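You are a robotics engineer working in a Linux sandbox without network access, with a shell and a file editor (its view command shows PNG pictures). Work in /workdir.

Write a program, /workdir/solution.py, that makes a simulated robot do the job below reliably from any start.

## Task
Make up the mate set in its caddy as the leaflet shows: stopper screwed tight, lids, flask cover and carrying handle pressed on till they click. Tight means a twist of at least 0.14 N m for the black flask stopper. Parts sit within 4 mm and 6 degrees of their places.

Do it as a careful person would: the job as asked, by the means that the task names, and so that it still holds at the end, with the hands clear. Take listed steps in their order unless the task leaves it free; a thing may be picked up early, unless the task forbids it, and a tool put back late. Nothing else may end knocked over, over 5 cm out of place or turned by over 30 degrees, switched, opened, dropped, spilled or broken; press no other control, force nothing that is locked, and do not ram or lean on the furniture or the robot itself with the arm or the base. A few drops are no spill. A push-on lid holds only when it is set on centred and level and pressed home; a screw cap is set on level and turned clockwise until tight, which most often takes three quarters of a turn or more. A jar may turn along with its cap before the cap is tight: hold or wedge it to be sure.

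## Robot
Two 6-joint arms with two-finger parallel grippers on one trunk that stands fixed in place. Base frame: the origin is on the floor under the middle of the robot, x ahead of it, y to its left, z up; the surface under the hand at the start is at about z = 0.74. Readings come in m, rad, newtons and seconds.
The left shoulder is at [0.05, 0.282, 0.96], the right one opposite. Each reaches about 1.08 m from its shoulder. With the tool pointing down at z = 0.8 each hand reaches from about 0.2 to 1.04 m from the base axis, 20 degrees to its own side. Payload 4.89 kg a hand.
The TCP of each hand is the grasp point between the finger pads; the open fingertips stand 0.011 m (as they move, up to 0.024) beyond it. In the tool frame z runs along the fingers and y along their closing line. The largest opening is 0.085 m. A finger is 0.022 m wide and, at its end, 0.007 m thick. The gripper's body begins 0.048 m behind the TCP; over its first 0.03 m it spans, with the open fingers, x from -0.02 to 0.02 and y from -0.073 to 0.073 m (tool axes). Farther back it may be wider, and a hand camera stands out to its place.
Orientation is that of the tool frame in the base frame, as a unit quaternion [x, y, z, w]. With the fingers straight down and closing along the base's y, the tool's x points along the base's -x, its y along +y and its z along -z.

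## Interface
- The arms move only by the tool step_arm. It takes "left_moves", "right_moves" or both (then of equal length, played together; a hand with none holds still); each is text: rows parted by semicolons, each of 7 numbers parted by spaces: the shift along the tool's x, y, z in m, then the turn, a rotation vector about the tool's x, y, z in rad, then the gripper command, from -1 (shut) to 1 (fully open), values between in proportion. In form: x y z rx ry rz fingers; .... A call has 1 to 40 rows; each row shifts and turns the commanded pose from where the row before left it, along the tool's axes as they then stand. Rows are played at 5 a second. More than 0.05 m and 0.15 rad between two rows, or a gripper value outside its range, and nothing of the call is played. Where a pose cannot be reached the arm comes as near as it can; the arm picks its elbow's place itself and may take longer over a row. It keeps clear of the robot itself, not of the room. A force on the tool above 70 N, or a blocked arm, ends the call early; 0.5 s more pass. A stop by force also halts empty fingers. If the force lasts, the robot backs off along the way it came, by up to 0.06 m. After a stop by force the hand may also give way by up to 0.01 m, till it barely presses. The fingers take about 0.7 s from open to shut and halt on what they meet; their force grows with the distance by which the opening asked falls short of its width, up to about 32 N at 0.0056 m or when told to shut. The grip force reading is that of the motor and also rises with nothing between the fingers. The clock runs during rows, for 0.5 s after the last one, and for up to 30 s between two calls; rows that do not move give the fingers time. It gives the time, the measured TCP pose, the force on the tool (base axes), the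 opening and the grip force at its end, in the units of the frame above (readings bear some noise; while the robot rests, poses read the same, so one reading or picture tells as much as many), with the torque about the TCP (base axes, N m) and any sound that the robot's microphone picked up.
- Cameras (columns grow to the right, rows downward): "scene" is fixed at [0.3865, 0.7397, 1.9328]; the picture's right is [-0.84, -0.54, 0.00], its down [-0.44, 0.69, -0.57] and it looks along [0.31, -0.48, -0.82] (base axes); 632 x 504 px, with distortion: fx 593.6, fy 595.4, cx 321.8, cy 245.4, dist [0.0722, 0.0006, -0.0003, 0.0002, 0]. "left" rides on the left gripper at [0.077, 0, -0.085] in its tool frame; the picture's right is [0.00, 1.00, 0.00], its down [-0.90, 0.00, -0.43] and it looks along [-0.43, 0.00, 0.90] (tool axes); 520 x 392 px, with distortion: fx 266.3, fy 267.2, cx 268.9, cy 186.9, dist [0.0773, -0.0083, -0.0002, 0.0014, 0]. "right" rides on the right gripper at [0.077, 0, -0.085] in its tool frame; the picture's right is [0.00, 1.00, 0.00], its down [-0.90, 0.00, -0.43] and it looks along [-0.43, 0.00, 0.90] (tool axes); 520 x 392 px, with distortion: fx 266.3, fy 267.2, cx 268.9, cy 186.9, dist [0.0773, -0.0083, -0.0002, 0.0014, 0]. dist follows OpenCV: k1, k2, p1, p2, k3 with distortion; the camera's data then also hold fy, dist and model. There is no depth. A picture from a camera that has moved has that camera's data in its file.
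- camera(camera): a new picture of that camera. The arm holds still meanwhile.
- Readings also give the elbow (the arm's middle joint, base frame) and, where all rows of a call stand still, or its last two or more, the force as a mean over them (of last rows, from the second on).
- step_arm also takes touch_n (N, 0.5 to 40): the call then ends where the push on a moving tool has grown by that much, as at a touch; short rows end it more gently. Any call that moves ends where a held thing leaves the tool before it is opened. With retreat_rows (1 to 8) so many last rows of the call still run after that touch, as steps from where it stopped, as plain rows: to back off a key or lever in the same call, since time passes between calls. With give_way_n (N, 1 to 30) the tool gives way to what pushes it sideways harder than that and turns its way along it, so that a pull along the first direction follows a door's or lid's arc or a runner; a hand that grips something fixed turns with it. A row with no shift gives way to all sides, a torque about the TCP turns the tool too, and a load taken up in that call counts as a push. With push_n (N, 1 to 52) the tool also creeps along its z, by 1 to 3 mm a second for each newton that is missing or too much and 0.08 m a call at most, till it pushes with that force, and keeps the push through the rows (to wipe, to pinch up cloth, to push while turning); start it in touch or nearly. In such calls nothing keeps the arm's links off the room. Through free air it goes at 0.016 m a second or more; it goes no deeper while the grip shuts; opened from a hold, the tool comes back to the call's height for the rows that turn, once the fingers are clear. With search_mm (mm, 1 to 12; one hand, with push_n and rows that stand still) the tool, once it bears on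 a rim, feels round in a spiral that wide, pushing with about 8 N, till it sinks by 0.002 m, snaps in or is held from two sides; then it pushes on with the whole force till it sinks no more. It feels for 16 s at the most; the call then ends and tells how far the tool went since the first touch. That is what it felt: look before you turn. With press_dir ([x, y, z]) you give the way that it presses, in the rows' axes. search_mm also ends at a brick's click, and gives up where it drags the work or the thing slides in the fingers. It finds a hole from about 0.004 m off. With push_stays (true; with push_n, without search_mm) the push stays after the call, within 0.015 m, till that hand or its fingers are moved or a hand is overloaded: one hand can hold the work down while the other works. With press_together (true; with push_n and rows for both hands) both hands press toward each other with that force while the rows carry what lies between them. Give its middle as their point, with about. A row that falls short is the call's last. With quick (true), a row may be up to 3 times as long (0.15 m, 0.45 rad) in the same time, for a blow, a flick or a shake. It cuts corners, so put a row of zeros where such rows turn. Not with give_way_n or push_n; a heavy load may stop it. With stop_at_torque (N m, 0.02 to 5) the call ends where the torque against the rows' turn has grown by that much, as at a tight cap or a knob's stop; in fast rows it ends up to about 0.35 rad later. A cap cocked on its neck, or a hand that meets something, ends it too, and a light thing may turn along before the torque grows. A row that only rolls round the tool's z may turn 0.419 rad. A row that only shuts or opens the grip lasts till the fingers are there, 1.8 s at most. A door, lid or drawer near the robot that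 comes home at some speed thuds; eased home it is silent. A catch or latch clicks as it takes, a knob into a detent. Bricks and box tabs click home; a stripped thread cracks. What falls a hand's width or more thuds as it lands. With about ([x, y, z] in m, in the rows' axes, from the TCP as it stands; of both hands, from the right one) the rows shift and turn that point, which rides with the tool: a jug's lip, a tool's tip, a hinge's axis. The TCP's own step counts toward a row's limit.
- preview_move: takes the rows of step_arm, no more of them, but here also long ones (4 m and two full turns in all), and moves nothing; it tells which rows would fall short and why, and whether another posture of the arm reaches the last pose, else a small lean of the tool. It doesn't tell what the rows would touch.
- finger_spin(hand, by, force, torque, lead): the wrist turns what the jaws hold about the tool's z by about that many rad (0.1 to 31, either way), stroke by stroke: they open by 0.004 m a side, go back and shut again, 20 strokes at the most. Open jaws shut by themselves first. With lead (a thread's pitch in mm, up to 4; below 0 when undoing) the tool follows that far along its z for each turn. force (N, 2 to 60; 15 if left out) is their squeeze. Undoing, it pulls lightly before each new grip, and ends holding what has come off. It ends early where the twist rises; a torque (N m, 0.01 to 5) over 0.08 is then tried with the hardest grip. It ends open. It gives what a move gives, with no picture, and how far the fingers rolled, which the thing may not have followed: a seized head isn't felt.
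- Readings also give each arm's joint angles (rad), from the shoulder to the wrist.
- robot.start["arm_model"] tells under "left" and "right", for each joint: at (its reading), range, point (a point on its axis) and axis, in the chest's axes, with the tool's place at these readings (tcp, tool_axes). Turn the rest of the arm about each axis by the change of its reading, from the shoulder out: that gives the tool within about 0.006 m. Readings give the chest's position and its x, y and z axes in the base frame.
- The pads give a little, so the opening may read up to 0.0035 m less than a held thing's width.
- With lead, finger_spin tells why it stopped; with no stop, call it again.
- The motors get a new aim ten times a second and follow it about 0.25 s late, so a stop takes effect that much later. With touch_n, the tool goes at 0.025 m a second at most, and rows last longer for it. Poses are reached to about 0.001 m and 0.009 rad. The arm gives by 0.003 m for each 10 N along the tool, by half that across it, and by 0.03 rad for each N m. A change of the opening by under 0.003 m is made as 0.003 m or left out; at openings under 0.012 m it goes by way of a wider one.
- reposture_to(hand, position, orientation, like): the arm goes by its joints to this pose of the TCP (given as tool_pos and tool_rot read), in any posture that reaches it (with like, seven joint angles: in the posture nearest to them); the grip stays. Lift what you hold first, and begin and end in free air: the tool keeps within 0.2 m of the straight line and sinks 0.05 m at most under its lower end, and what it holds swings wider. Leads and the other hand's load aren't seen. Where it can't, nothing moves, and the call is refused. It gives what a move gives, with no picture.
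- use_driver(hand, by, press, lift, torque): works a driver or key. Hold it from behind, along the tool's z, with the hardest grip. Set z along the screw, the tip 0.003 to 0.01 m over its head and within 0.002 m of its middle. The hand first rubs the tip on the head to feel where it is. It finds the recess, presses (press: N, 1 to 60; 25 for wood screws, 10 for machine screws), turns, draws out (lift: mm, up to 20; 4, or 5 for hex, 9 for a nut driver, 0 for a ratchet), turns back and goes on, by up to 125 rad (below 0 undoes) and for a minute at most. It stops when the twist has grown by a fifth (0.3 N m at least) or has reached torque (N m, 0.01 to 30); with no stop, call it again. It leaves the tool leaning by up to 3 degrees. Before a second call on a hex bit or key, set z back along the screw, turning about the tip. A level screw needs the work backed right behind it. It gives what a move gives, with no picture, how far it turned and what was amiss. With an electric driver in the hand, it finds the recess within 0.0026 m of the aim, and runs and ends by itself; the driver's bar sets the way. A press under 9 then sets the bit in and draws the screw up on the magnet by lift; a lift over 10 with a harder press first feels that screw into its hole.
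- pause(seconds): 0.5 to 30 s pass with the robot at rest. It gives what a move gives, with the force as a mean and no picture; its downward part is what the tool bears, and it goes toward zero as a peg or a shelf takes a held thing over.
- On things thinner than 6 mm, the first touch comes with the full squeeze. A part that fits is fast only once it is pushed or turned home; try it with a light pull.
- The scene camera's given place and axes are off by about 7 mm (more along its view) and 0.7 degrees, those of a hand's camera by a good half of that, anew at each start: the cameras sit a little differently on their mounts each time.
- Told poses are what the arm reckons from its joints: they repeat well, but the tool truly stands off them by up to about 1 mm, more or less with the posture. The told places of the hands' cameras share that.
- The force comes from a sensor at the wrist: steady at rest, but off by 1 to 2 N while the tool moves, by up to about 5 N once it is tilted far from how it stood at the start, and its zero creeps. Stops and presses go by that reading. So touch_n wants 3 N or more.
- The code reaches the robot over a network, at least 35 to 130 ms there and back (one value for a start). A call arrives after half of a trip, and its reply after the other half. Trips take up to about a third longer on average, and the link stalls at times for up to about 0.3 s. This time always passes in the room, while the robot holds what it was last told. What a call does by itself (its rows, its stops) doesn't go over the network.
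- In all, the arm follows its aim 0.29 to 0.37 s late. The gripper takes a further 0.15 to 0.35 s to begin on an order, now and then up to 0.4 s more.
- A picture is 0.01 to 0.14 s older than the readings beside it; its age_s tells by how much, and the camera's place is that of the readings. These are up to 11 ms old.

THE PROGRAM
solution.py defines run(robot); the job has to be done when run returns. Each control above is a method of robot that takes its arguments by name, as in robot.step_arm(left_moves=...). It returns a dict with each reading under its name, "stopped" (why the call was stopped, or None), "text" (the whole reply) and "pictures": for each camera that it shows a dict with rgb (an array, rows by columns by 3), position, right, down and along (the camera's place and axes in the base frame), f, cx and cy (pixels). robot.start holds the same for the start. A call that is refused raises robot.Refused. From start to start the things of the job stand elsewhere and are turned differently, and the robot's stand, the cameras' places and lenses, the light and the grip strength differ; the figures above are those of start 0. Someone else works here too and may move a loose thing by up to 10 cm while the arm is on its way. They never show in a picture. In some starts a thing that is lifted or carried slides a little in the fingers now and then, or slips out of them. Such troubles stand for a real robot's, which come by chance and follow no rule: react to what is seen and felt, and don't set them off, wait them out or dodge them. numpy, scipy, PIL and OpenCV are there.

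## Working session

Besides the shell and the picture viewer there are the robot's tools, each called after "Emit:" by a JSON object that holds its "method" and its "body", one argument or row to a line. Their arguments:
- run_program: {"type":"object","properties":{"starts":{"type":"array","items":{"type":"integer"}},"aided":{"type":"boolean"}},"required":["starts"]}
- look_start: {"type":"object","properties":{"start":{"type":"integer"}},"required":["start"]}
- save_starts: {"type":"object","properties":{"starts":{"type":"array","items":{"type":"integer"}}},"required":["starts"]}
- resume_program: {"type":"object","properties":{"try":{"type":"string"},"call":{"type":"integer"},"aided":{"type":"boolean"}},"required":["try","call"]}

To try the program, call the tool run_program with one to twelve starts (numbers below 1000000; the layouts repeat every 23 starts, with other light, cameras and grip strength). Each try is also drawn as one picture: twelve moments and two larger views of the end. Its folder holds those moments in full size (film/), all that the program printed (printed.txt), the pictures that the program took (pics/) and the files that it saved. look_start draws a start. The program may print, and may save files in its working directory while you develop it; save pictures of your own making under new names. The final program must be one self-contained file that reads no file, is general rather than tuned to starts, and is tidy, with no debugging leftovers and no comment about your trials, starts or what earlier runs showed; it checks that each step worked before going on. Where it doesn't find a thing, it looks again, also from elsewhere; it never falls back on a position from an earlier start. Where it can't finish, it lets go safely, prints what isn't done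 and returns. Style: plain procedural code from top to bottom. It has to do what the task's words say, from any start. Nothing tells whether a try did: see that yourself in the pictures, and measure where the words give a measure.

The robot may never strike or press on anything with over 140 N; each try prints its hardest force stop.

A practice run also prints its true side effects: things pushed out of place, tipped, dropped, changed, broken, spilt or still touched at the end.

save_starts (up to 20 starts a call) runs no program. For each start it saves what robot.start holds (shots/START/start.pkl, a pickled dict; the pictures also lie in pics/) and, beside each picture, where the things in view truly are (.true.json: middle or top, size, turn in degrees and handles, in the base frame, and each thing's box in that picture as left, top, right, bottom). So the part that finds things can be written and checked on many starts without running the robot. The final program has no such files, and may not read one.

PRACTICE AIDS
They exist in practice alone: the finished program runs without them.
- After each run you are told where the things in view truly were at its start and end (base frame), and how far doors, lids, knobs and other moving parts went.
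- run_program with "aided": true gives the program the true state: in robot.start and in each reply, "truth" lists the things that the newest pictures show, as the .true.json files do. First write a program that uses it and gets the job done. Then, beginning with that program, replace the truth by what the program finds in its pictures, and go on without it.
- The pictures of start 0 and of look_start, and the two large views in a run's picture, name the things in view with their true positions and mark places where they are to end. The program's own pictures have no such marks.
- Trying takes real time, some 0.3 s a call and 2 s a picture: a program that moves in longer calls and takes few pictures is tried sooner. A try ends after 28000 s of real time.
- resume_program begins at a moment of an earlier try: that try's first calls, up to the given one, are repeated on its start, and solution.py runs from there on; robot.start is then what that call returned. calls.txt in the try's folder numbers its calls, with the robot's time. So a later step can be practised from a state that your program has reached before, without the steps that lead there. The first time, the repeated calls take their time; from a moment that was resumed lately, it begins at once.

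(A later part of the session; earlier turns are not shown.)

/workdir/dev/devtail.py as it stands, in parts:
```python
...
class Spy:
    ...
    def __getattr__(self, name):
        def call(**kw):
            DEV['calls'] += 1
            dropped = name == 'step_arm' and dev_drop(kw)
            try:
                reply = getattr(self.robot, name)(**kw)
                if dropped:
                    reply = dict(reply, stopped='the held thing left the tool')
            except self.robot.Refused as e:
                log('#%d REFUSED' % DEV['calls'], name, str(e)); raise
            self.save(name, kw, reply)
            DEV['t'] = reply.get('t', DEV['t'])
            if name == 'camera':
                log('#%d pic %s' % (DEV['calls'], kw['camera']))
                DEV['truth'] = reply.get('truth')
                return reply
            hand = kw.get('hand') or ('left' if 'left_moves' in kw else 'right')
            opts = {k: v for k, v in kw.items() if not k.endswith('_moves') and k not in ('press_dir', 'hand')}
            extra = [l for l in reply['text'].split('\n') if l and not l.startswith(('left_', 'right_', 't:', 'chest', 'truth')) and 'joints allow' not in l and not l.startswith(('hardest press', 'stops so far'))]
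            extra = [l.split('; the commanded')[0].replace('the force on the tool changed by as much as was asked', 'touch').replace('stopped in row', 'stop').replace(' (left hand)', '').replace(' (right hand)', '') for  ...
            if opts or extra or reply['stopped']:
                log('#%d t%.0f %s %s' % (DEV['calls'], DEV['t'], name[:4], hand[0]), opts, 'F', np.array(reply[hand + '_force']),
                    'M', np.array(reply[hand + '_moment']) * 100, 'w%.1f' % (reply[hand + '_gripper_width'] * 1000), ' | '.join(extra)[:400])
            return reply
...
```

Emit:
{"method": "run_program", "body": {
  "starts": [71,49,51,79,80,35,13,84],
  "aided": true
}}

```text
start 71: the program ran to its end; ended at 3329 s after 1318 calls; force stops 0; side effects: none; picture: runs/026_start71/film.png
truly, at the start (base frame, m): mate caddy middle [0.778, 0.126, 0.768], turned -177.0 degrees; caddy divider middle [0.83, 0.33, 0.784], turned 0.0 degrees; caddy divider middle [0.875, 0.33, 0.784], turned 0.0 degrees; caddy divider middle [0.92, 0.33, 0.784], turned 0.0 degrees; slim blue flask middle [0.966, 0.626, 0.767], turned 175.0 degrees; small wooden mate middle [0.702, 0.332, 0.791], turned -41.0 degrees; steel mate straw middle [0.93, 0.425, 0.826], turned -90.0 degrees; straw brush middle [0.93, 0.485, 0.814], turned -90.0 degrees; green yerba tin middle [1.036, -0.203, 0.769], turned 94.0 degrees; white pourer middle [0.791, -0.146, 0.764], turned -89.0 degrees; red sugar tin middle [0.879, -0.239, 0.789], turned -89.0 degrees; white pourer middle [0.791, -0.228, 0.764], turned 135.0 degrees; black flask stopper middle [0.661, 0.493, 0.754], turned 21.0 degrees; steel flask cover middle [0.825, 0.52, 0.771], turned 24.0 degrees; green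 tin lid middle [0.671, -0.137, 0.769], turned 140.0 degrees; red tin lid middle [0.68, -0.226, 0.769], turned -166.0 degrees
truly, at the end (base frame, m): mate caddy middle [0.7, 0.067, 0.768], turned -90.0 degrees; caddy divider middle [0.789, 0.414, 0.784], turned 0.0 degrees; caddy divider middle [0.712, 0.066, 0.781], turned -90.0 degrees; caddy divider middle [0.711, -0.001, 0.781], turned -90.0 degrees; slim blue flask middle [0.711, 0.168, 0.819], turned -78.0 degrees; small wooden mate middle [0.711, -0.036, 0.788], turned -134.0 degrees; steel mate straw middle [1.025, 0.423, 0.751], turned -90.0 degrees; straw brush middle [0.661, -0.002, 0.808], turned -103.0 degrees; green yerba tin middle [0.713, 0.1, 0.786], turned -74.0 degrees; red sugar tin middle [0.712, 0.035, 0.787], turned -8.0 degrees; steel flask cover middle [0.711, 0.168, 0.894], turned -41.0 degrees; green tin lid middle [0.713, 0.1, 0.831], turned 104.0 degrees; red tin lid middle [0.712, 0.033, 0.831], turned 180.0 degrees; carrying handle middle [0.711, 0.067, 0.864], turned 90.0 degrees
The set is made up.
t 3329 cpu 324 packed 14 troubles 17

start 49: the program ran to its end; ended at 3176 s after 1238 calls; force stops 0; side effects: mate flask cup on the floor; picture: runs/026_start49/film.png
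truly, at the start (base frame, m): mate caddy middle [0.849, 0.025, 0.768], turned 178.0 degrees; caddy divider middle [0.826, 0.176, 0.784], turned 8.0 degrees; caddy divider middle [0.871, 0.182, 0.784], turned 8.0 degrees; caddy divider middle [0.916, 0.188, 0.784], turned 8.0 degrees; slim blue flask middle [0.827, 0.341, 0.822], turned -168.0 degrees; small wooden mate middle [0.743, 0.162, 0.791], turned -82.0 degrees; steel mate straw middle [0.912, 0.284, 0.826], turned -82.0 degrees; straw brush middle [0.904, 0.343, 0.813], turned -82.0 degrees; green yerba tin middle [0.871, -0.302, 0.789], turned 83.0 degrees; white pourer middle [0.996, -0.185, 0.753], turned 137.0 degrees; red sugar tin middle [0.91, -0.39, 0.789], turned -90.0 degrees; white pourer middle [1.005, -0.36, 0.76], turned 145.0 degrees; black flask stopper middle [0.746, 0.265, 0.765], turned 87.0 degrees; steel flask cover middle [0.725, 0.374, 0.769], turned 97.0 degrees; green tin lid middle [0.672, -0.236, 0.764], turned -173.0 degrees; red tin lid middle [0.653, -0.393, 0.765], turned -110.0 degrees
truly, at the end (base frame, m): mate caddy middle [0.752, -0.053, 0.768], turned 73.0 degrees; caddy divider middle [0.722, -0.115, 0.781], turned -107.0 degrees; caddy divider middle [0.743, -0.05, 0.781], turned -107.0 degrees; caddy divider middle [0.762, 0.015, 0.781], turned -108.0 degrees; slim blue flask middle [0.71, -0.145, 0.819], turned 157.0 degrees; small wooden mate middle [0.773, 0.047, 0.788], turned -166.0 degrees; steel mate straw middle [0.769, -0.13, 0.821], turned 14.0 degrees; straw brush middle [0.811, 0.0, 0.808], turned -82.0 degrees; green yerba tin middle [0.733, -0.083, 0.786], turned -108.0 degrees; red sugar tin middle [0.754, -0.016, 0.786], turned -1.0 degrees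; black flask stopper middle [0.71, -0.145, 0.892], turned -62.0 degrees; steel flask cover middle [0.442, 0.342, 0.02], turned 70.0 degrees; green tin lid middle [0.733, -0.083, 0.831], turned -61.0 degrees; red tin lid middle [0.754, -0.016, 0.831], turned -33.0 degrees; carrying handle middle [0.8, -0.259, 0.776], turned 18.0 degrees
The set is made up.
t 3176 cpu 407 packed 14 troubles 17

start 51: the program ran to its end; ended at 3765 s after 1437 calls; force stops 0; side effects: none; picture: runs/026_start51/film.png
truly, at the start (base frame, m): mate caddy middle [0.778, 0.148, 0.768], turned 91.0 degrees; caddy divider middle [0.83, 0.38, 0.784], turned 0.0 degrees; caddy divider middle [0.875, 0.38, 0.784], turned 0.0 degrees; caddy divider middle [0.92, 0.38, 0.784], turned 0.0 degrees; slim blue flask middle [0.878, 0.557, 0.822], turned 86.0 degrees; small wooden mate middle [0.746, 0.41, 0.791], turned 151.0 degrees; steel mate straw middle [0.93, 0.475, 0.826], turned -90.0 degrees; straw brush middle [0.93, 0.535, 0.813], turned -90.0 degrees; green yerba tin middle [1.003, 0.009, 0.778], turned -87.0 degrees; white pourer middle [0.883, -0.029, 0.758], turned -34.0 degrees; red sugar tin middle [0.923, -0.119, 0.789], turned 101.0 degrees; white pourer middle [1.012, -0.161, 0.755], turned -77.0 degrees; black flask stopper middle [0.829, 0.451, 0.765], turned -86.0 degrees; steel flask cover middle [0.731, 0.548, 0.771], turned 92.0 degrees; green tin lid middle [0.677, -0.09, 0.769], turned 8.0 degrees; red tin lid middle [0.74, -0.19, 0.769], turned 180.0 degrees
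truly, at the end (base frame, m): mate caddy middle [0.692, 0.117, 0.768], turned 90.0 degrees; caddy divider middle [0.681, 0.049, 0.781], turned -91.0 degrees; caddy divider middle [0.682, 0.116, 0.781], turned -90.0 degrees; caddy divider middle [0.682, 0.184, 0.781], turned -91.0 degrees; slim blue flask middle [0.681, 0.015, 0.819], turned -130.0 degrees; small wooden mate middle [0.681, 0.218, 0.788], turned 50.0 degrees; steel mate straw middle [0.73, 0.049, 0.821], turned -85.0 degrees; straw brush middle [0.732, 0.184, 0.808], turned -20.0 degrees; green yerba tin middle [0.681, 0.084, 0.786], turned 43.0 degrees; red sugar tin middle [0.683, 0.151, 0.786], turned -166.0 degrees; steel flask cover middle [0.681, 0.015, 0.894], turned 52.0 degrees; green tin lid middle [0.681, 0.084, 0.831], turned -9.0 degrees; red tin lid middle [0.683, 0.151, 0.831], turned -104.0 degrees; carrying handle middle [0.681, 0.117, 0.864], turned 90.0 degrees
The set is made up.
t 3765 cpu 431 packed 16 troubles 16

start 79: the program ran to its end; ended at 4847 s after 1786 calls; force stops 0; side effects: mate stopper on the floor; mate gourd on the floor; picture: runs/026_start79/film.png
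truly, at the start (base frame, m): mate caddy middle [0.825, -0.052, 0.768], turned -91.0 degrees; caddy divider middle [0.83, 0.18, 0.784], turned 0.0 degrees; caddy divider middle [0.875, 0.18, 0.784], turned 0.0 degrees; caddy divider middle [0.92, 0.18, 0.784], turned 0.0 degrees; slim blue flask middle [0.853, 0.481, 0.767], turned 179.0 degrees; small wooden mate middle [0.702, 0.133, 0.791], turned 140.0 degrees; steel mate straw middle [0.93, 0.275, 0.826], turned -90.0 degrees; straw brush middle [0.93, 0.335, 0.814], turned -90.0 degrees; green yerba tin middle [0.839, -0.267, 0.789], turned -108.0 degrees; white pourer middle [1.006, -0.356, 0.76], turned -135.0 degrees; red sugar tin middle [0.945, -0.181, 0.768], turned 169.0 degrees; white pourer middle [0.827, -0.392, 0.764], turned -91.0 degrees; black flask stopper middle [0.641, 0.285, 0.76], turned -87.0 degrees; steel flask cover middle [0.763, 0.338, 0.771], turned 37.0 degrees; green tin lid middle [0.694, -0.233, 0.765], turned -72.0 degrees; red tin lid middle [0.736, -0.356, 0.769], turned 152.0 degrees
truly, at the end (base frame, m): mate caddy middle [0.73, -0.035, 0.768], turned -107.0 degrees; caddy divider middle [0.759, 0.027, 0.781], turned -107.0 degrees; caddy divider middle [0.74, -0.039, 0.781], turned -107.0 degrees; caddy divider middle [0.722, -0.104, 0.782], turned -106.0 degrees; slim blue flask middle [0.769, 0.06, 0.819], turned 155.0 degrees; steel mate straw middle [0.712, 0.041, 0.821], turned -75.0 degrees; straw brush middle [0.673, -0.09, 0.808], turned -119.0 degrees; green yerba tin middle [0.749, -0.006, 0.786], turned 95.0 degrees; white pourer middle [1.015, -0.329, 0.756], turned -57.0 degrees; red sugar tin middle [0.731, -0.072, 0.786], turned -29.0 degrees; black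 flask stopper middle [0.222, 0.246, 0.014], turned -146.0 degrees; steel flask cover middle [0.769, 0.06, 0.894], turned -92.0 degrees; green tin lid middle [0.713, -0.126, 0.777], turned -13.0 degrees; red tin lid middle [0.731, -0.072, 0.831], turned -162.0 degrees; carrying handle middle [0.74, -0.038, 0.864], turned 74.0 degrees
The set is made up.
t 4847 cpu 1031 packed 11 troubles 29

start 80: the program ran to its end; ended at 4448 s after 1691 calls; force stops 0; side effects: none; picture: runs/026_start80/film.png
truly, at the start (base frame, m): mate caddy middle [0.86, 0.047, 0.768], turned -32.0 degrees; caddy divider middle [0.83, 0.28, 0.784], turned 0.0 degrees; caddy divider middle [0.875, 0.28, 0.784], turned 0.0 degrees; caddy divider middle [0.92, 0.28, 0.784], turned 0.0 degrees; slim blue flask middle [0.757, 0.566, 0.768], turned -176.0 degrees; small wooden mate middle [0.705, 0.272, 0.791], turned 15.0 degrees; steel mate straw middle [0.93, 0.375, 0.826], turned -90.0 degrees; straw brush middle [0.93, 0.435, 0.814], turned -90.0 degrees; green yerba tin middle [1.076, -0.17, 0.769], turned -100.0 degrees; white pourer middle [0.925, -0.158, 0.764], turned 8.0 degrees; red sugar tin middle [0.911, -0.289, 0.789], turned -94.0 degrees; white pourer middle [1.001, -0.257, 0.762], turned 75.0 degrees; black flask stopper middle [0.866, 0.405, 0.765], turned 17.0 degrees; steel flask cover middle [0.667, 0.471, 0.766], turned 50.0 degrees; green tin lid middle [0.701, -0.155, 0.769], turned 34.0 degrees; red tin lid middle [0.727, -0.264, 0.769], turned 72.0 degrees
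truly, at the end (base frame, m): mate caddy middle [0.732, 0.047, 0.768], turned -81.0 degrees; caddy divider middle [0.733, 0.116, 0.781], turned -81.0 degrees; caddy divider middle [0.743, 0.049, 0.781], turned -81.0 degrees; caddy divider middle [0.754, -0.019, 0.781], turned -82.0 degrees; slim blue flask middle [0.727, 0.149, 0.819], turned -103.0 degrees; small wooden mate middle [0.759, -0.052, 0.788], turned -69.0 degrees; steel mate straw middle [0.807, 0.428, 0.757], turned 87.0 degrees; straw brush middle [1.059, 0.271, 0.747], turned 174.0 degrees; green yerba tin middle [0.738, 0.083, 0.786], turned -162.0 degrees; red sugar tin middle [0.749, 0.016, 0.786], turned 65.0 degrees; steel flask cover middle [0.727, 0.149, 0.894], turned 24.0 degrees; green tin lid middle [0.738, 0.083, 0.831], turned -61.0 degrees; red tin lid middle [0.749, 0.016, 0.831], turned -169.0 degrees; carrying handle middle [0.825, -0.403, 0.853], turned 10.0 degrees
The set is made up.
t 4448 cpu 719 packed 13 troubles 25

start 35: the program ran to its end; ended at 2979 s after 1160 calls; force stops 0; side effects: none; picture: runs/026_start35/film.png
truly, at the start (base frame, m): mate caddy middle [0.84, 0.091, 0.768], turned -146.0 degrees; caddy divider middle [0.855, 0.334, 0.784], turned 1.0 degrees; caddy divider middle [0.9, 0.335, 0.784], turned 1.0 degrees; caddy divider middle [0.945, 0.336, 0.784], turned 1.0 degrees; slim blue flask middle [0.879, 0.516, 0.822], turned -22.0 degrees; small wooden mate middle [0.746, 0.357, 0.791], turned -49.0 degrees; steel mate straw middle [0.952, 0.432, 0.826], turned -89.0 degrees; straw brush middle [0.951, 0.492, 0.813], turned -89.0 degrees; green yerba tin middle [0.922, -0.123, 0.789], turned 51.0 degrees; white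 pourer middle [0.756, -0.107, 0.764], turned -61.0 degrees; red sugar tin middle [0.982, -0.254, 0.789], turned 119.0 degrees; white pourer middle [0.825, -0.24, 0.764], turned -90.0 degrees; black flask stopper middle [0.674, 0.518, 0.758], turned -55.0 degrees; steel flask cover middle [0.789, 0.495, 0.771], turned -155.0 degrees; green tin lid middle [0.655, -0.117, 0.765], turned -49.0 degrees; red tin lid middle [0.661, -0.241, 0.767], turned 112.0 degrees
truly, at the end (base frame, m): mate caddy middle [0.701, 0.078, 0.768], turned -81.0 degrees; caddy divider middle [0.702, 0.147, 0.781], turned -81.0 degrees; caddy divider middle [0.712, 0.079, 0.781], turned -81.0 degrees; caddy divider middle [0.722, 0.012, 0.781], turned -81.0 degrees; slim blue flask middle [0.695, 0.18, 0.819], turned -47.0 degrees; small wooden mate middle [0.727, -0.022, 0.788], turned -134.0 degrees; steel mate straw middle [0.653, 0.138, 0.821], turned -18.0 degrees; straw brush middle [0.673, 0.006, 0.808], turned 126.0 degrees; green yerba tin middle [0.707, 0.111, 0.786], turned 144.0 degrees; red sugar tin middle [0.718, 0.047, 0.786], turned -117.0 degrees; steel flask cover middle [0.695, 0.18, 0.894], turned -172.0 degrees; green tin lid middle [0.707, 0.111, 0.831], turned -45.0 degrees; red tin lid middle [0.718, 0.047, 0.831], turned 30.0 degrees; carrying handle middle [0.712, 0.079, 0.864], turned 99.0 degrees
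The set is made up.
t 2979 cpu 305 packed 16 troubles 12

start 13: the program ran to its end; ended at 3845 s after 1522 calls; force stops 0; side effects: mate yerba lid on the floor; picture: runs/026_start13/film.png
truly, at the start (base frame, m): mate caddy middle [0.818, 0.163, 0.768], turned -10.0 degrees; caddy divider middle [0.83, 0.38, 0.784], turned 0.0 degrees; caddy divider middle [0.875, 0.38, 0.784], turned 0.0 degrees; caddy divider middle [0.92, 0.38, 0.784], turned 0.0 degrees; slim blue flask middle [0.83, 0.499, 0.822], turned 78.0 degrees; small wooden mate middle [0.744, 0.343, 0.791], turned 45.0 degrees; steel mate straw middle [0.93, 0.475, 0.826], turned -90.0 degrees; straw brush middle [0.93, 0.535, 0.813], turned -90.0 degrees; green yerba tin middle [0.91, -0.054, 0.789], turned -133.0 degrees; white pourer middle [0.777, -0.08, 0.764], turned 129.0 degrees; red sugar tin middle [0.952, -0.174, 0.789], turned -139.0 degrees; white pourer middle [0.864, -0.21, 0.764], turned -6.0 degrees; black flask stopper middle [0.73, 0.455, 0.767], turned 180.0 degrees; steel flask cover middle [0.979, 0.415, 0.767], turned -63.0 degrees; green tin lid middle [0.656, -0.098, 0.767], turned 167.0 degrees; red tin lid middle [0.661, -0.212, 0.767], turned 90.0 degrees
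truly, at the end (base frame, m): mate caddy middle [0.692, 0.12, 0.768], turned 90.0 degrees; caddy divider middle [0.681, 0.051, 0.781], turned -90.0 degrees; caddy divider middle [0.682, 0.12, 0.781], turned -90.0 degrees; caddy divider middle [0.681, 0.188, 0.781], turned -90.0 degrees; slim blue flask middle [0.681, 0.018, 0.819], turned 47.0 degrees; small wooden mate middle [0.68, 0.221, 0.788], turned -38.0 degrees; steel mate straw middle [0.85, 0.267, 0.746], turned -83.0 degrees; straw brush middle [0.732, 0.188, 0.808], turned -89.0 degrees; green yerba tin middle [0.682, 0.085, 0.786], turned 96.0 degrees; red sugar tin middle [0.681, 0.153, 0.786], turned 79.0 degrees; white pourer middle [0.682, 0.085, 0.83], turned -164.0 degrees; steel flask cover middle [0.681, 0.018, 0.894], turned 139.0 degrees; green tin lid middle [0.597, -0.055, 0.018], turned -116.0 degrees; red tin lid middle [0.681, 0.153, 0.831], turned 178.0 degrees; carrying handle middle [0.681, 0.12, 0.864], turned 90.0 degrees
The set is made up.
t 3845 cpu 365 packed 14 troubles 21

start 84: the program ran to its end; ended at 3838 s after 1568 calls; force stops 0; side effects: mate yerba lid on the floor; picture: runs/026_start84/film.png
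truly, at the start (base frame, m): mate caddy middle [0.857, -0.086, 0.768], turned 6.0 degrees; caddy divider middle [0.815, 0.185, 0.784], turned 2.0 degrees; caddy divider middle [0.86, 0.186, 0.784], turned 2.0 degrees; caddy divider middle [0.905, 0.188, 0.784], turned 2.0 degrees; slim blue flask middle [0.802, 0.324, 0.822], turned -8.0 degrees; small wooden mate middle [0.72, 0.165, 0.791], turned 56.0 degrees; steel mate straw middle [0.911, 0.283, 0.826], turned -88.0 degrees; straw brush middle [0.909, 0.343, 0.813], turned -88.0 degrees; green yerba tin middle [1.01, -0.313, 0.784], turned -131.0 degrees; white pourer middle [0.874, -0.253, 0.764], turned 140.0 degrees; red sugar tin middle [0.956, -0.413, 0.789], turned 178.0 degrees; white pourer middle [0.846, -0.38, 0.764], turned 140.0 degrees; black flask stopper middle [0.731, 0.294, 0.765], turned 28.0 degrees; steel flask cover middle [0.693, 0.391, 0.768], turned -19.0 degrees; green tin lid middle [0.745, -0.232, 0.765], turned -137.0 degrees; red tin lid middle [0.7, -0.359, 0.769], turned 21.0 degrees
truly, at the end (base frame, m): mate caddy middle [0.722, -0.044, 0.768], turned 73.0 degrees; caddy divider middle [0.692, -0.106, 0.781], turned -107.0 degrees; caddy divider middle [0.712, -0.041, 0.781], turned -107.0 degrees; caddy divider middle [0.732, 0.024, 0.781], turned 73.0 degrees; slim blue flask middle [0.682, -0.138, 0.819], turned -54.0 degrees; small wooden mate middle [0.742, 0.057, 0.788], turned 132.0 degrees; steel mate straw middle [0.74, -0.122, 0.821], turned -67.0 degrees; straw brush middle [0.781, 0.009, 0.808], turned -102.0 degrees; green yerba tin middle [0.703, -0.072, 0.786], turned 145.0 degrees; white pourer middle [0.8, -0.099, 0.755], turned 91.0 degrees; red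 sugar tin middle [0.722, -0.009, 0.786], turned -93.0 degrees; white pourer middle [0.703, -0.072, 0.83], turned 128.0 degrees; steel flask cover middle [0.682, -0.138, 0.894], turned -112.0 degrees; red tin lid middle [0.722, -0.009, 0.831], turned 63.0 degrees; carrying handle middle [0.712, -0.041, 0.864], turned 73.0 degrees
The set is made up.
t 3838 cpu 321 packed 14 troubles 22
```

```bash
cd /workdir; for d in runs/026_*; do echo "== $d"; grep -E "^(DROP|TROUBLE|GIVEUP)|MISSING|Traceback" $d/log.txt | cut -c1-130 | sed 's/TROUBLE/ T/; s/the held thing left the tool/left/' | uniq -c | awk '{$1=($1>1?$1"x":""); printf "%s |", $0} END {print ""}'; done
```

```text
== runs/026_start13
 DROP divider 1 row 0 | T the divider 1 slipped out of the fingers | DROP divider 3 row 6 | T the divider 3 slipped out of the fingers | T the fingers did not get hold of the divider 3 | T the divider 3 cannot be put in as it is held | divider 3 MISSING [([0.682, 0.051, 0.781], 0), ([0.682, 0.119, 0.781], 0), ([0.738, 0.499, 1.075], 66)] | DROP red tin row 0 | T the red tin slipped out of the fingers | DROP mate row 0 | T the mate slipped out of the fingers | DROP flask row 1 | T the flask slipped out of the fingers | DROP stopper row 3 | T the stopper slipped out of the fingers | DROP pourer 1 row 3 | T the pourer 1 slipped out of the fingers | DROP pourer 2 row 5 | T the pourer 2 slipped out of the fingers | T the green lid is not where it should be | DROP green lid row 10 | T the green lid slipped out of the fingers | green lid MISSING [([0.597, -0.055, 0.018], 180)] | T the green lid is not to be seen | green lid MISSING [([0.597, -0.055, 0.018], 180)] | T the green lid is not to be seen | GIVEUP green lid the green lid is not to be seen | green lid MISSING [([0.597, -0.055, 0.018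], 180)] | DROP cover row 3 | T the cover slipped out of the fingers | green lid MISSING [([0.597, -0.055, 0.018], 180)] | DROP straw row 6 | T the straw slipped out of the fingers | green lid MISSING [([0.597, -0.055, 0.018], 180)] | T the straw does not go in | straw MISSING [([0.71, 0.5, 1.084], 76)] | green lid MISSING [([0.597, -0.055, 0.018], 180)] | T the straw does not go in | straw MISSING [([0.71, 0.501, 1.084], 76)] | green lid MISSING [([0.597, -0.055, 0.018], 180)] | T the straw does not go in | GIVEUP straw the straw does not go in | straw MISSING [([0.711, 0.5, 1.083], 75)] | green lid MISSING [([0.597, -0.055, 0.018], 180)] | DROP brush row 0 | T the brush slipped out of the fingers | green lid MISSING [([0.597, -0.055, 0.018], 180)] | DROP handle row 2 | T the handle slipped out of the fingers |2x green lid MISSING [([0.597, -0.055, 0.018], 180)] |
== runs/026_start35
 DROP caddy row 6 | T the caddy slipped out of the fingers | DROP divider 2 row 0 | T the divider 2 slipped out of the fingers | DROP green tin row 0 | T the green tin slipped out of the fingers | T the fingers did not get hold of the green tin | DROP red tin row 0 | T the red tin slipped out of the fingers | DROP mate row 4 | T the mate slipped out of the fingers | DROP flask row 0 | T the flask slipped out of the fingers | DROP green lid row 4 | T the green lid slipped out of the fingers | T there is no way to grip the cover | DROP cover row 4 | T the cover slipped out of the fingers | DROP straw row 0 | T the straw slipped out of the fingers | DROP brush row 0 | T the brush slipped out of the fingers |
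== runs/026_start49
 DROP caddy row 0 | T the caddy slipped out of the fingers | DROP green tin row 4 | T the green tin slipped out of the fingers | T the red tin slipped out of the fingers | DROP mate row 0 | T the mate slipped out of the fingers | DROP stopper row 9 | T the stopper slipped out of the fingers | T the right hand did not arrive: None | DROP pourer 1 row 0 | T the pourer 1 slipped out of the fingers | DROP cover row 0 | T the cover slipped out of the fingers | T there is no way to grip the cover | T the cover is not where it should be | T there is no way to grip the cover | GIVEUP cover there is no way to grip the cover | DROP straw row 2 | T the straw slipped out of the fingers | DROP brush row 2 | T the brush slipped out of the fingers | DROP handle row 8 | T the handle slipped out of the fingers | handle MISSING [] | T the handle is not to be seen | handle MISSING [] | T the handle is not to be seen | handle MISSING [] | T the handle is not to be seen | GIVEUP handle the handle is not to be seen | handle MISSING [] |
== runs/026_start51
 DROP handle row 4 | T the handle slipped out of the fingers | DROP divider 1 row 3 | T the divider 1 slipped out of the fingers | divider 1 MISSING [([0.862, 0.373, 0.782], 22), ([0.878, 0.38, 0.784], 6), ([0.92, 0.38, 0.784], 0)] | DROP divider 2 row 1 | T the divider 2 slipped out of the fingers | DROP divider 3 row 0 | T the divider 3 slipped out of the fingers | DROP red tin row 0 | T the red tin slipped out of the fingers | DROP mate row 0 | T the mate slipped out of the fingers | DROP flask row 6 | T the flask slipped out of the fingers | DROP stopper row 6 | T the stopper slipped out of the fingers | DROP pourer 1 row 0 | T the pourer 1 slipped out of the fingers | DROP pourer 2 row 0 | T the pourer 2 slipped out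 of the fingers | DROP red lid row 0 | T the red lid slipped out of the fingers | DROP green lid row 0 | T the green lid slipped out of the fingers | DROP cover row 0 | T the cover slipped out of the fingers | DROP straw row 0 | T the straw slipped out of the fingers | DROP brush row 0 | T the brush slipped out of the fingers | T the handle is not where it should be |
== runs/026_start71
 DROP caddy row 4 | T the caddy slipped out of the fingers | DROP divider 1 row 0 | T the divider 1 slipped out of the fingers | T the right hand did not arrive: None | divider 1 MISSING [([0.721, 0.5, 1.06], 1), ([0.875, 0.33, 0.784], 0), ([0.92, 0.33, 0.784], 0)] | T the right hand did not arrive: None | divider 1 MISSING [([0.721, 0.5, 1.06], 1), ([0.875, 0.33, 0.784], 0), ([0.92, 0.33, 0.784], 0)] | T the right hand did not arrive: None | GIVEUP divider 1 the right hand did not arrive: None | divider 1 MISSING [([0.721, 0.5, 1.06], 1), ([0.875, 0.33, 0.784], 0), ([0.92, 0.33, 0.784], 0)] | DROP divider 2 row 0 | T the divider 2 slipped out of the fingers | T the divider 2 does not go in | divider 2 MISSING [([0.789, 0.414, 0.784], 0), ([0.72, 0.499, 1.071], 1), ([0.92, 0.33, 0.784], 0)] | DROP divider 3 row 9 | T the divider 3 slipped out of the fingers | DROP red tin row 0 | T the red tin slipped out of the fingers | DROP flask row 0 | T the flask slipped out of the fingers | DROP pourer 2 row 0 | T the pourer 2 slipped out of the fingers | DROP green lid row 0 | T the green lid slipped out of the fingers | DROP cover row 3 | T the cover slipped out of the fingers | DROP straw row 0 | T the straw slipped out of the fingers |3x T the fingers did not get hold of the straw | GIVEUP straw the fingers did not get hold of the straw |
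== runs/026_start79
 DROP divider 1 row 4 | T the divider 1 slipped out of the fingers | T the divider 1 cannot be put in as it is held | divider 1 MISSING [([0.736, -0.499, 1.073], 115), ([0.875, 0.18, 0.784], 0), ([0.92, 0.18, 0.784], 0)] | DROP divider 3 row 4 | T the divider 3 slipped out of the fingers | T the divider 3 does not sit in its place | divider 3 MISSING [([0.759, 0.027, 0.781], 180), ([0.74, -0.039, 0.781], 0), ([0.721, -0.106, 0.804], 91)] |2x T there is no way to grip the divider 3 | GIVEUP divider 3 there is no way to grip the divider 3 | DROP green tin row 7 | T the green tin slipped out of the fingers | DROP red tin row 0 | T the red tin slipped out of the fingers | DROP mate row 8 | T the mate slipped out of the fingers |3x T the mate is not to be seen | GIVEUP mate the mate is not to be seen | DROP stopper row 0 | T the stopper slipped out of the fingers | mate MISSING [([1.047, -0.823, 0.04], 0)] | T the stopper is not to be seen | mate MISSING [([1.047, -0.823, 0.04], 0)] | stopper MISSING [([0.222, 0.246, 0.014], 180)] | T the stopper is not to be seen | mate MISSING [([1.047, -0.823, 0.04], 0)] | stopper MISSING [([0.222, 0.246, 0.014], 180)] | T the stopper is not to be seen | GIVEUP stopper the stopper is not to be seen | mate MISSING [([1.047, -0.823, 0.04], 0)] | DROP pourer 1 row 3 | T the pourer 1 slipped out of the fingers | mate MISSING [([1.047, -0.823, 0.04], 0)] | T there is no way to grip the pourer 1 | mate MISSING [([1.047, -0.823, 0.04], 0)] | T there is no way to grip the pourer 1 | mate MISSING [([1.047, -0.823, 0.04], 0)] | T there is no way to grip the pourer 1 | GIVEUP pourer 1 there is no way to grip the pourer 1 | mate MISSING [([1.047, -0.823, 0.04], 0)] | DROP pourer 2 row 6 | T the pourer 2 slipped out of the fingers |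 mate MISSING [([1.047, -0.823, 0.04], 0)] | DROP green lid row 7 | T the green lid slipped out of the fingers | mate MISSING [([1.047, -0.823, 0.04], 0)] | T there is no way to grip the green lid | mate MISSING [([1.047, -0.823, 0.04], 0)] | T there is no way to grip the green lid | mate MISSING [([1.047, -0.823, 0.04], 0)] | T there is no way to grip the green lid | GIVEUP green lid there is no way to grip the green lid | DROP cover row 8 | T the cover slipped out of the fingers | mate MISSING [([1.047, -0.823, 0.04], 0)] | T the cover does not go in | cover MISSING [([0.724, 0.499, 1.092], 170)] | DROP brush row 0 | T the brush slipped out of the fingers | DROP handle row 0 | T the handle slipped out of the fingers |
== runs/026_start80
 DROP pourer 1 row 2 | T the pourer 1 slipped out of the fingers | DROP divider 1 row 0 | T the divider 1 slipped out of the fingers | DROP divider 3 row 2 | T the divider 3 slipped out of the fingers | T the divider 3 does not go in | divider 3 MISSING [([0.733, 0.116, 0.781], 0), ([0.743, 0.05, 0.781], 0), ([0.721, 0.499, 1.065], 0)] | DROP red tin row 0 | T the red tin slipped out of the fingers | DROP mate row 0 | T the mate slipped out of the fingers | DROP flask row 0 | T the flask slipped out of the fingers | T the right hand did not arrive: None | flask MISSING [([0.723, 0.5, 1.056], 1)] | T the flask is not where it should be | DROP red lid row 10 | T the red lid slipped out of the fingers | DROP green lid row 2 | T the green lid slipped out of the fingers | T there is no free way for the right hand | green lid MISSING [([0.724, 0.499, 1.088], 3)] | DROP cover row 10 | T the cover slipped out of the fingers | DROP straw row 0 | T the straw slipped out of the fingers | T the fingers did not get hold of the straw | T the straw slipped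 out of the fingers | T the fingers did not get hold of the straw | GIVEUP straw the fingers did not get hold of the straw | DROP brush row 4 | T the brush slipped out of the fingers |3x T there is no way to grip the brush | GIVEUP brush there is no way to grip the brush | DROP handle row 4 | T the handle slipped out of the fingers | handle MISSING [] | T the handle is not to be seen | handle MISSING [] | T the handle is not to be seen | handle MISSING [] | T the handle is not to be seen | GIVEUP handle the handle is not to be seen | handle MISSING [] |
== runs/026_start84
 T the divider 1 does not go in | divider 1 MISSING [([0.718, 0.501, 1.061], 0), ([0.86, 0.186, 0.784], 0), ([0.905, 0.188, 0.784], 0)] | DROP divider 2 row 0 | T the divider 2 slipped out of the fingers | DROP divider 3 row 6 | T the divider 3 slipped out of the fingers | DROP red tin row 9 |2x T the red tin slipped out of the fingers | DROP mate row 0 | T the mate slipped out of the fingers | DROP stopper row 0 | T the stopper slipped out of the fingers | DROP pourer 1 row 2 | T the pourer 1 slipped out of the fingers | T there is no free way for the left hand | pourer 1 MISSING [([0.874, -0.253, 0.764], 0), ([0.723, -0.501, 1.075], 0)] | DROP pourer 2 row 4 | T the pourer 2 slipped out of the fingers |2x T the fingers did not get hold of the pourer 2 | T the pourer 2 is not to be seen | GIVEUP pourer 2 the pourer 2 is not to be seen | DROP green lid row 5 | T the green lid slipped out of the fingers | green lid MISSING [([1.236, 0.75, 0.018], 180)] | T the green lid is not to be seen | green lid MISSING [([1.236, 0.75, 0.018], 180)] | T the green lid is not to be seen | green lid MISSING [([1.236, 0.75, 0.018], 180)] | T the green lid is not to be seen | GIVEUP green lid the green lid is not to be seen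 | green lid MISSING [([1.236, 0.75, 0.018], 180)] | DROP cover row 0 | T the cover slipped out of the fingers | green lid MISSING [([1.236, 0.75, 0.018], 180)] | T the cover does not go in | green lid MISSING [([1.236, 0.75, 0.018], 180)] | cover MISSING [([0.72, 0.501, 1.089], 179)] | DROP straw row 0 | T the straw slipped out of the fingers | green lid MISSING [([1.236, 0.75, 0.018], 180)] | DROP brush row 0 | T the brush slipped out of the fingers | green lid MISSING [([1.236, 0.75, 0.018], 180)] | T the handle does not go in | handle MISSING [] |2x green lid MISSING [([1.236, 0.75, 0.018], 180)] |
```

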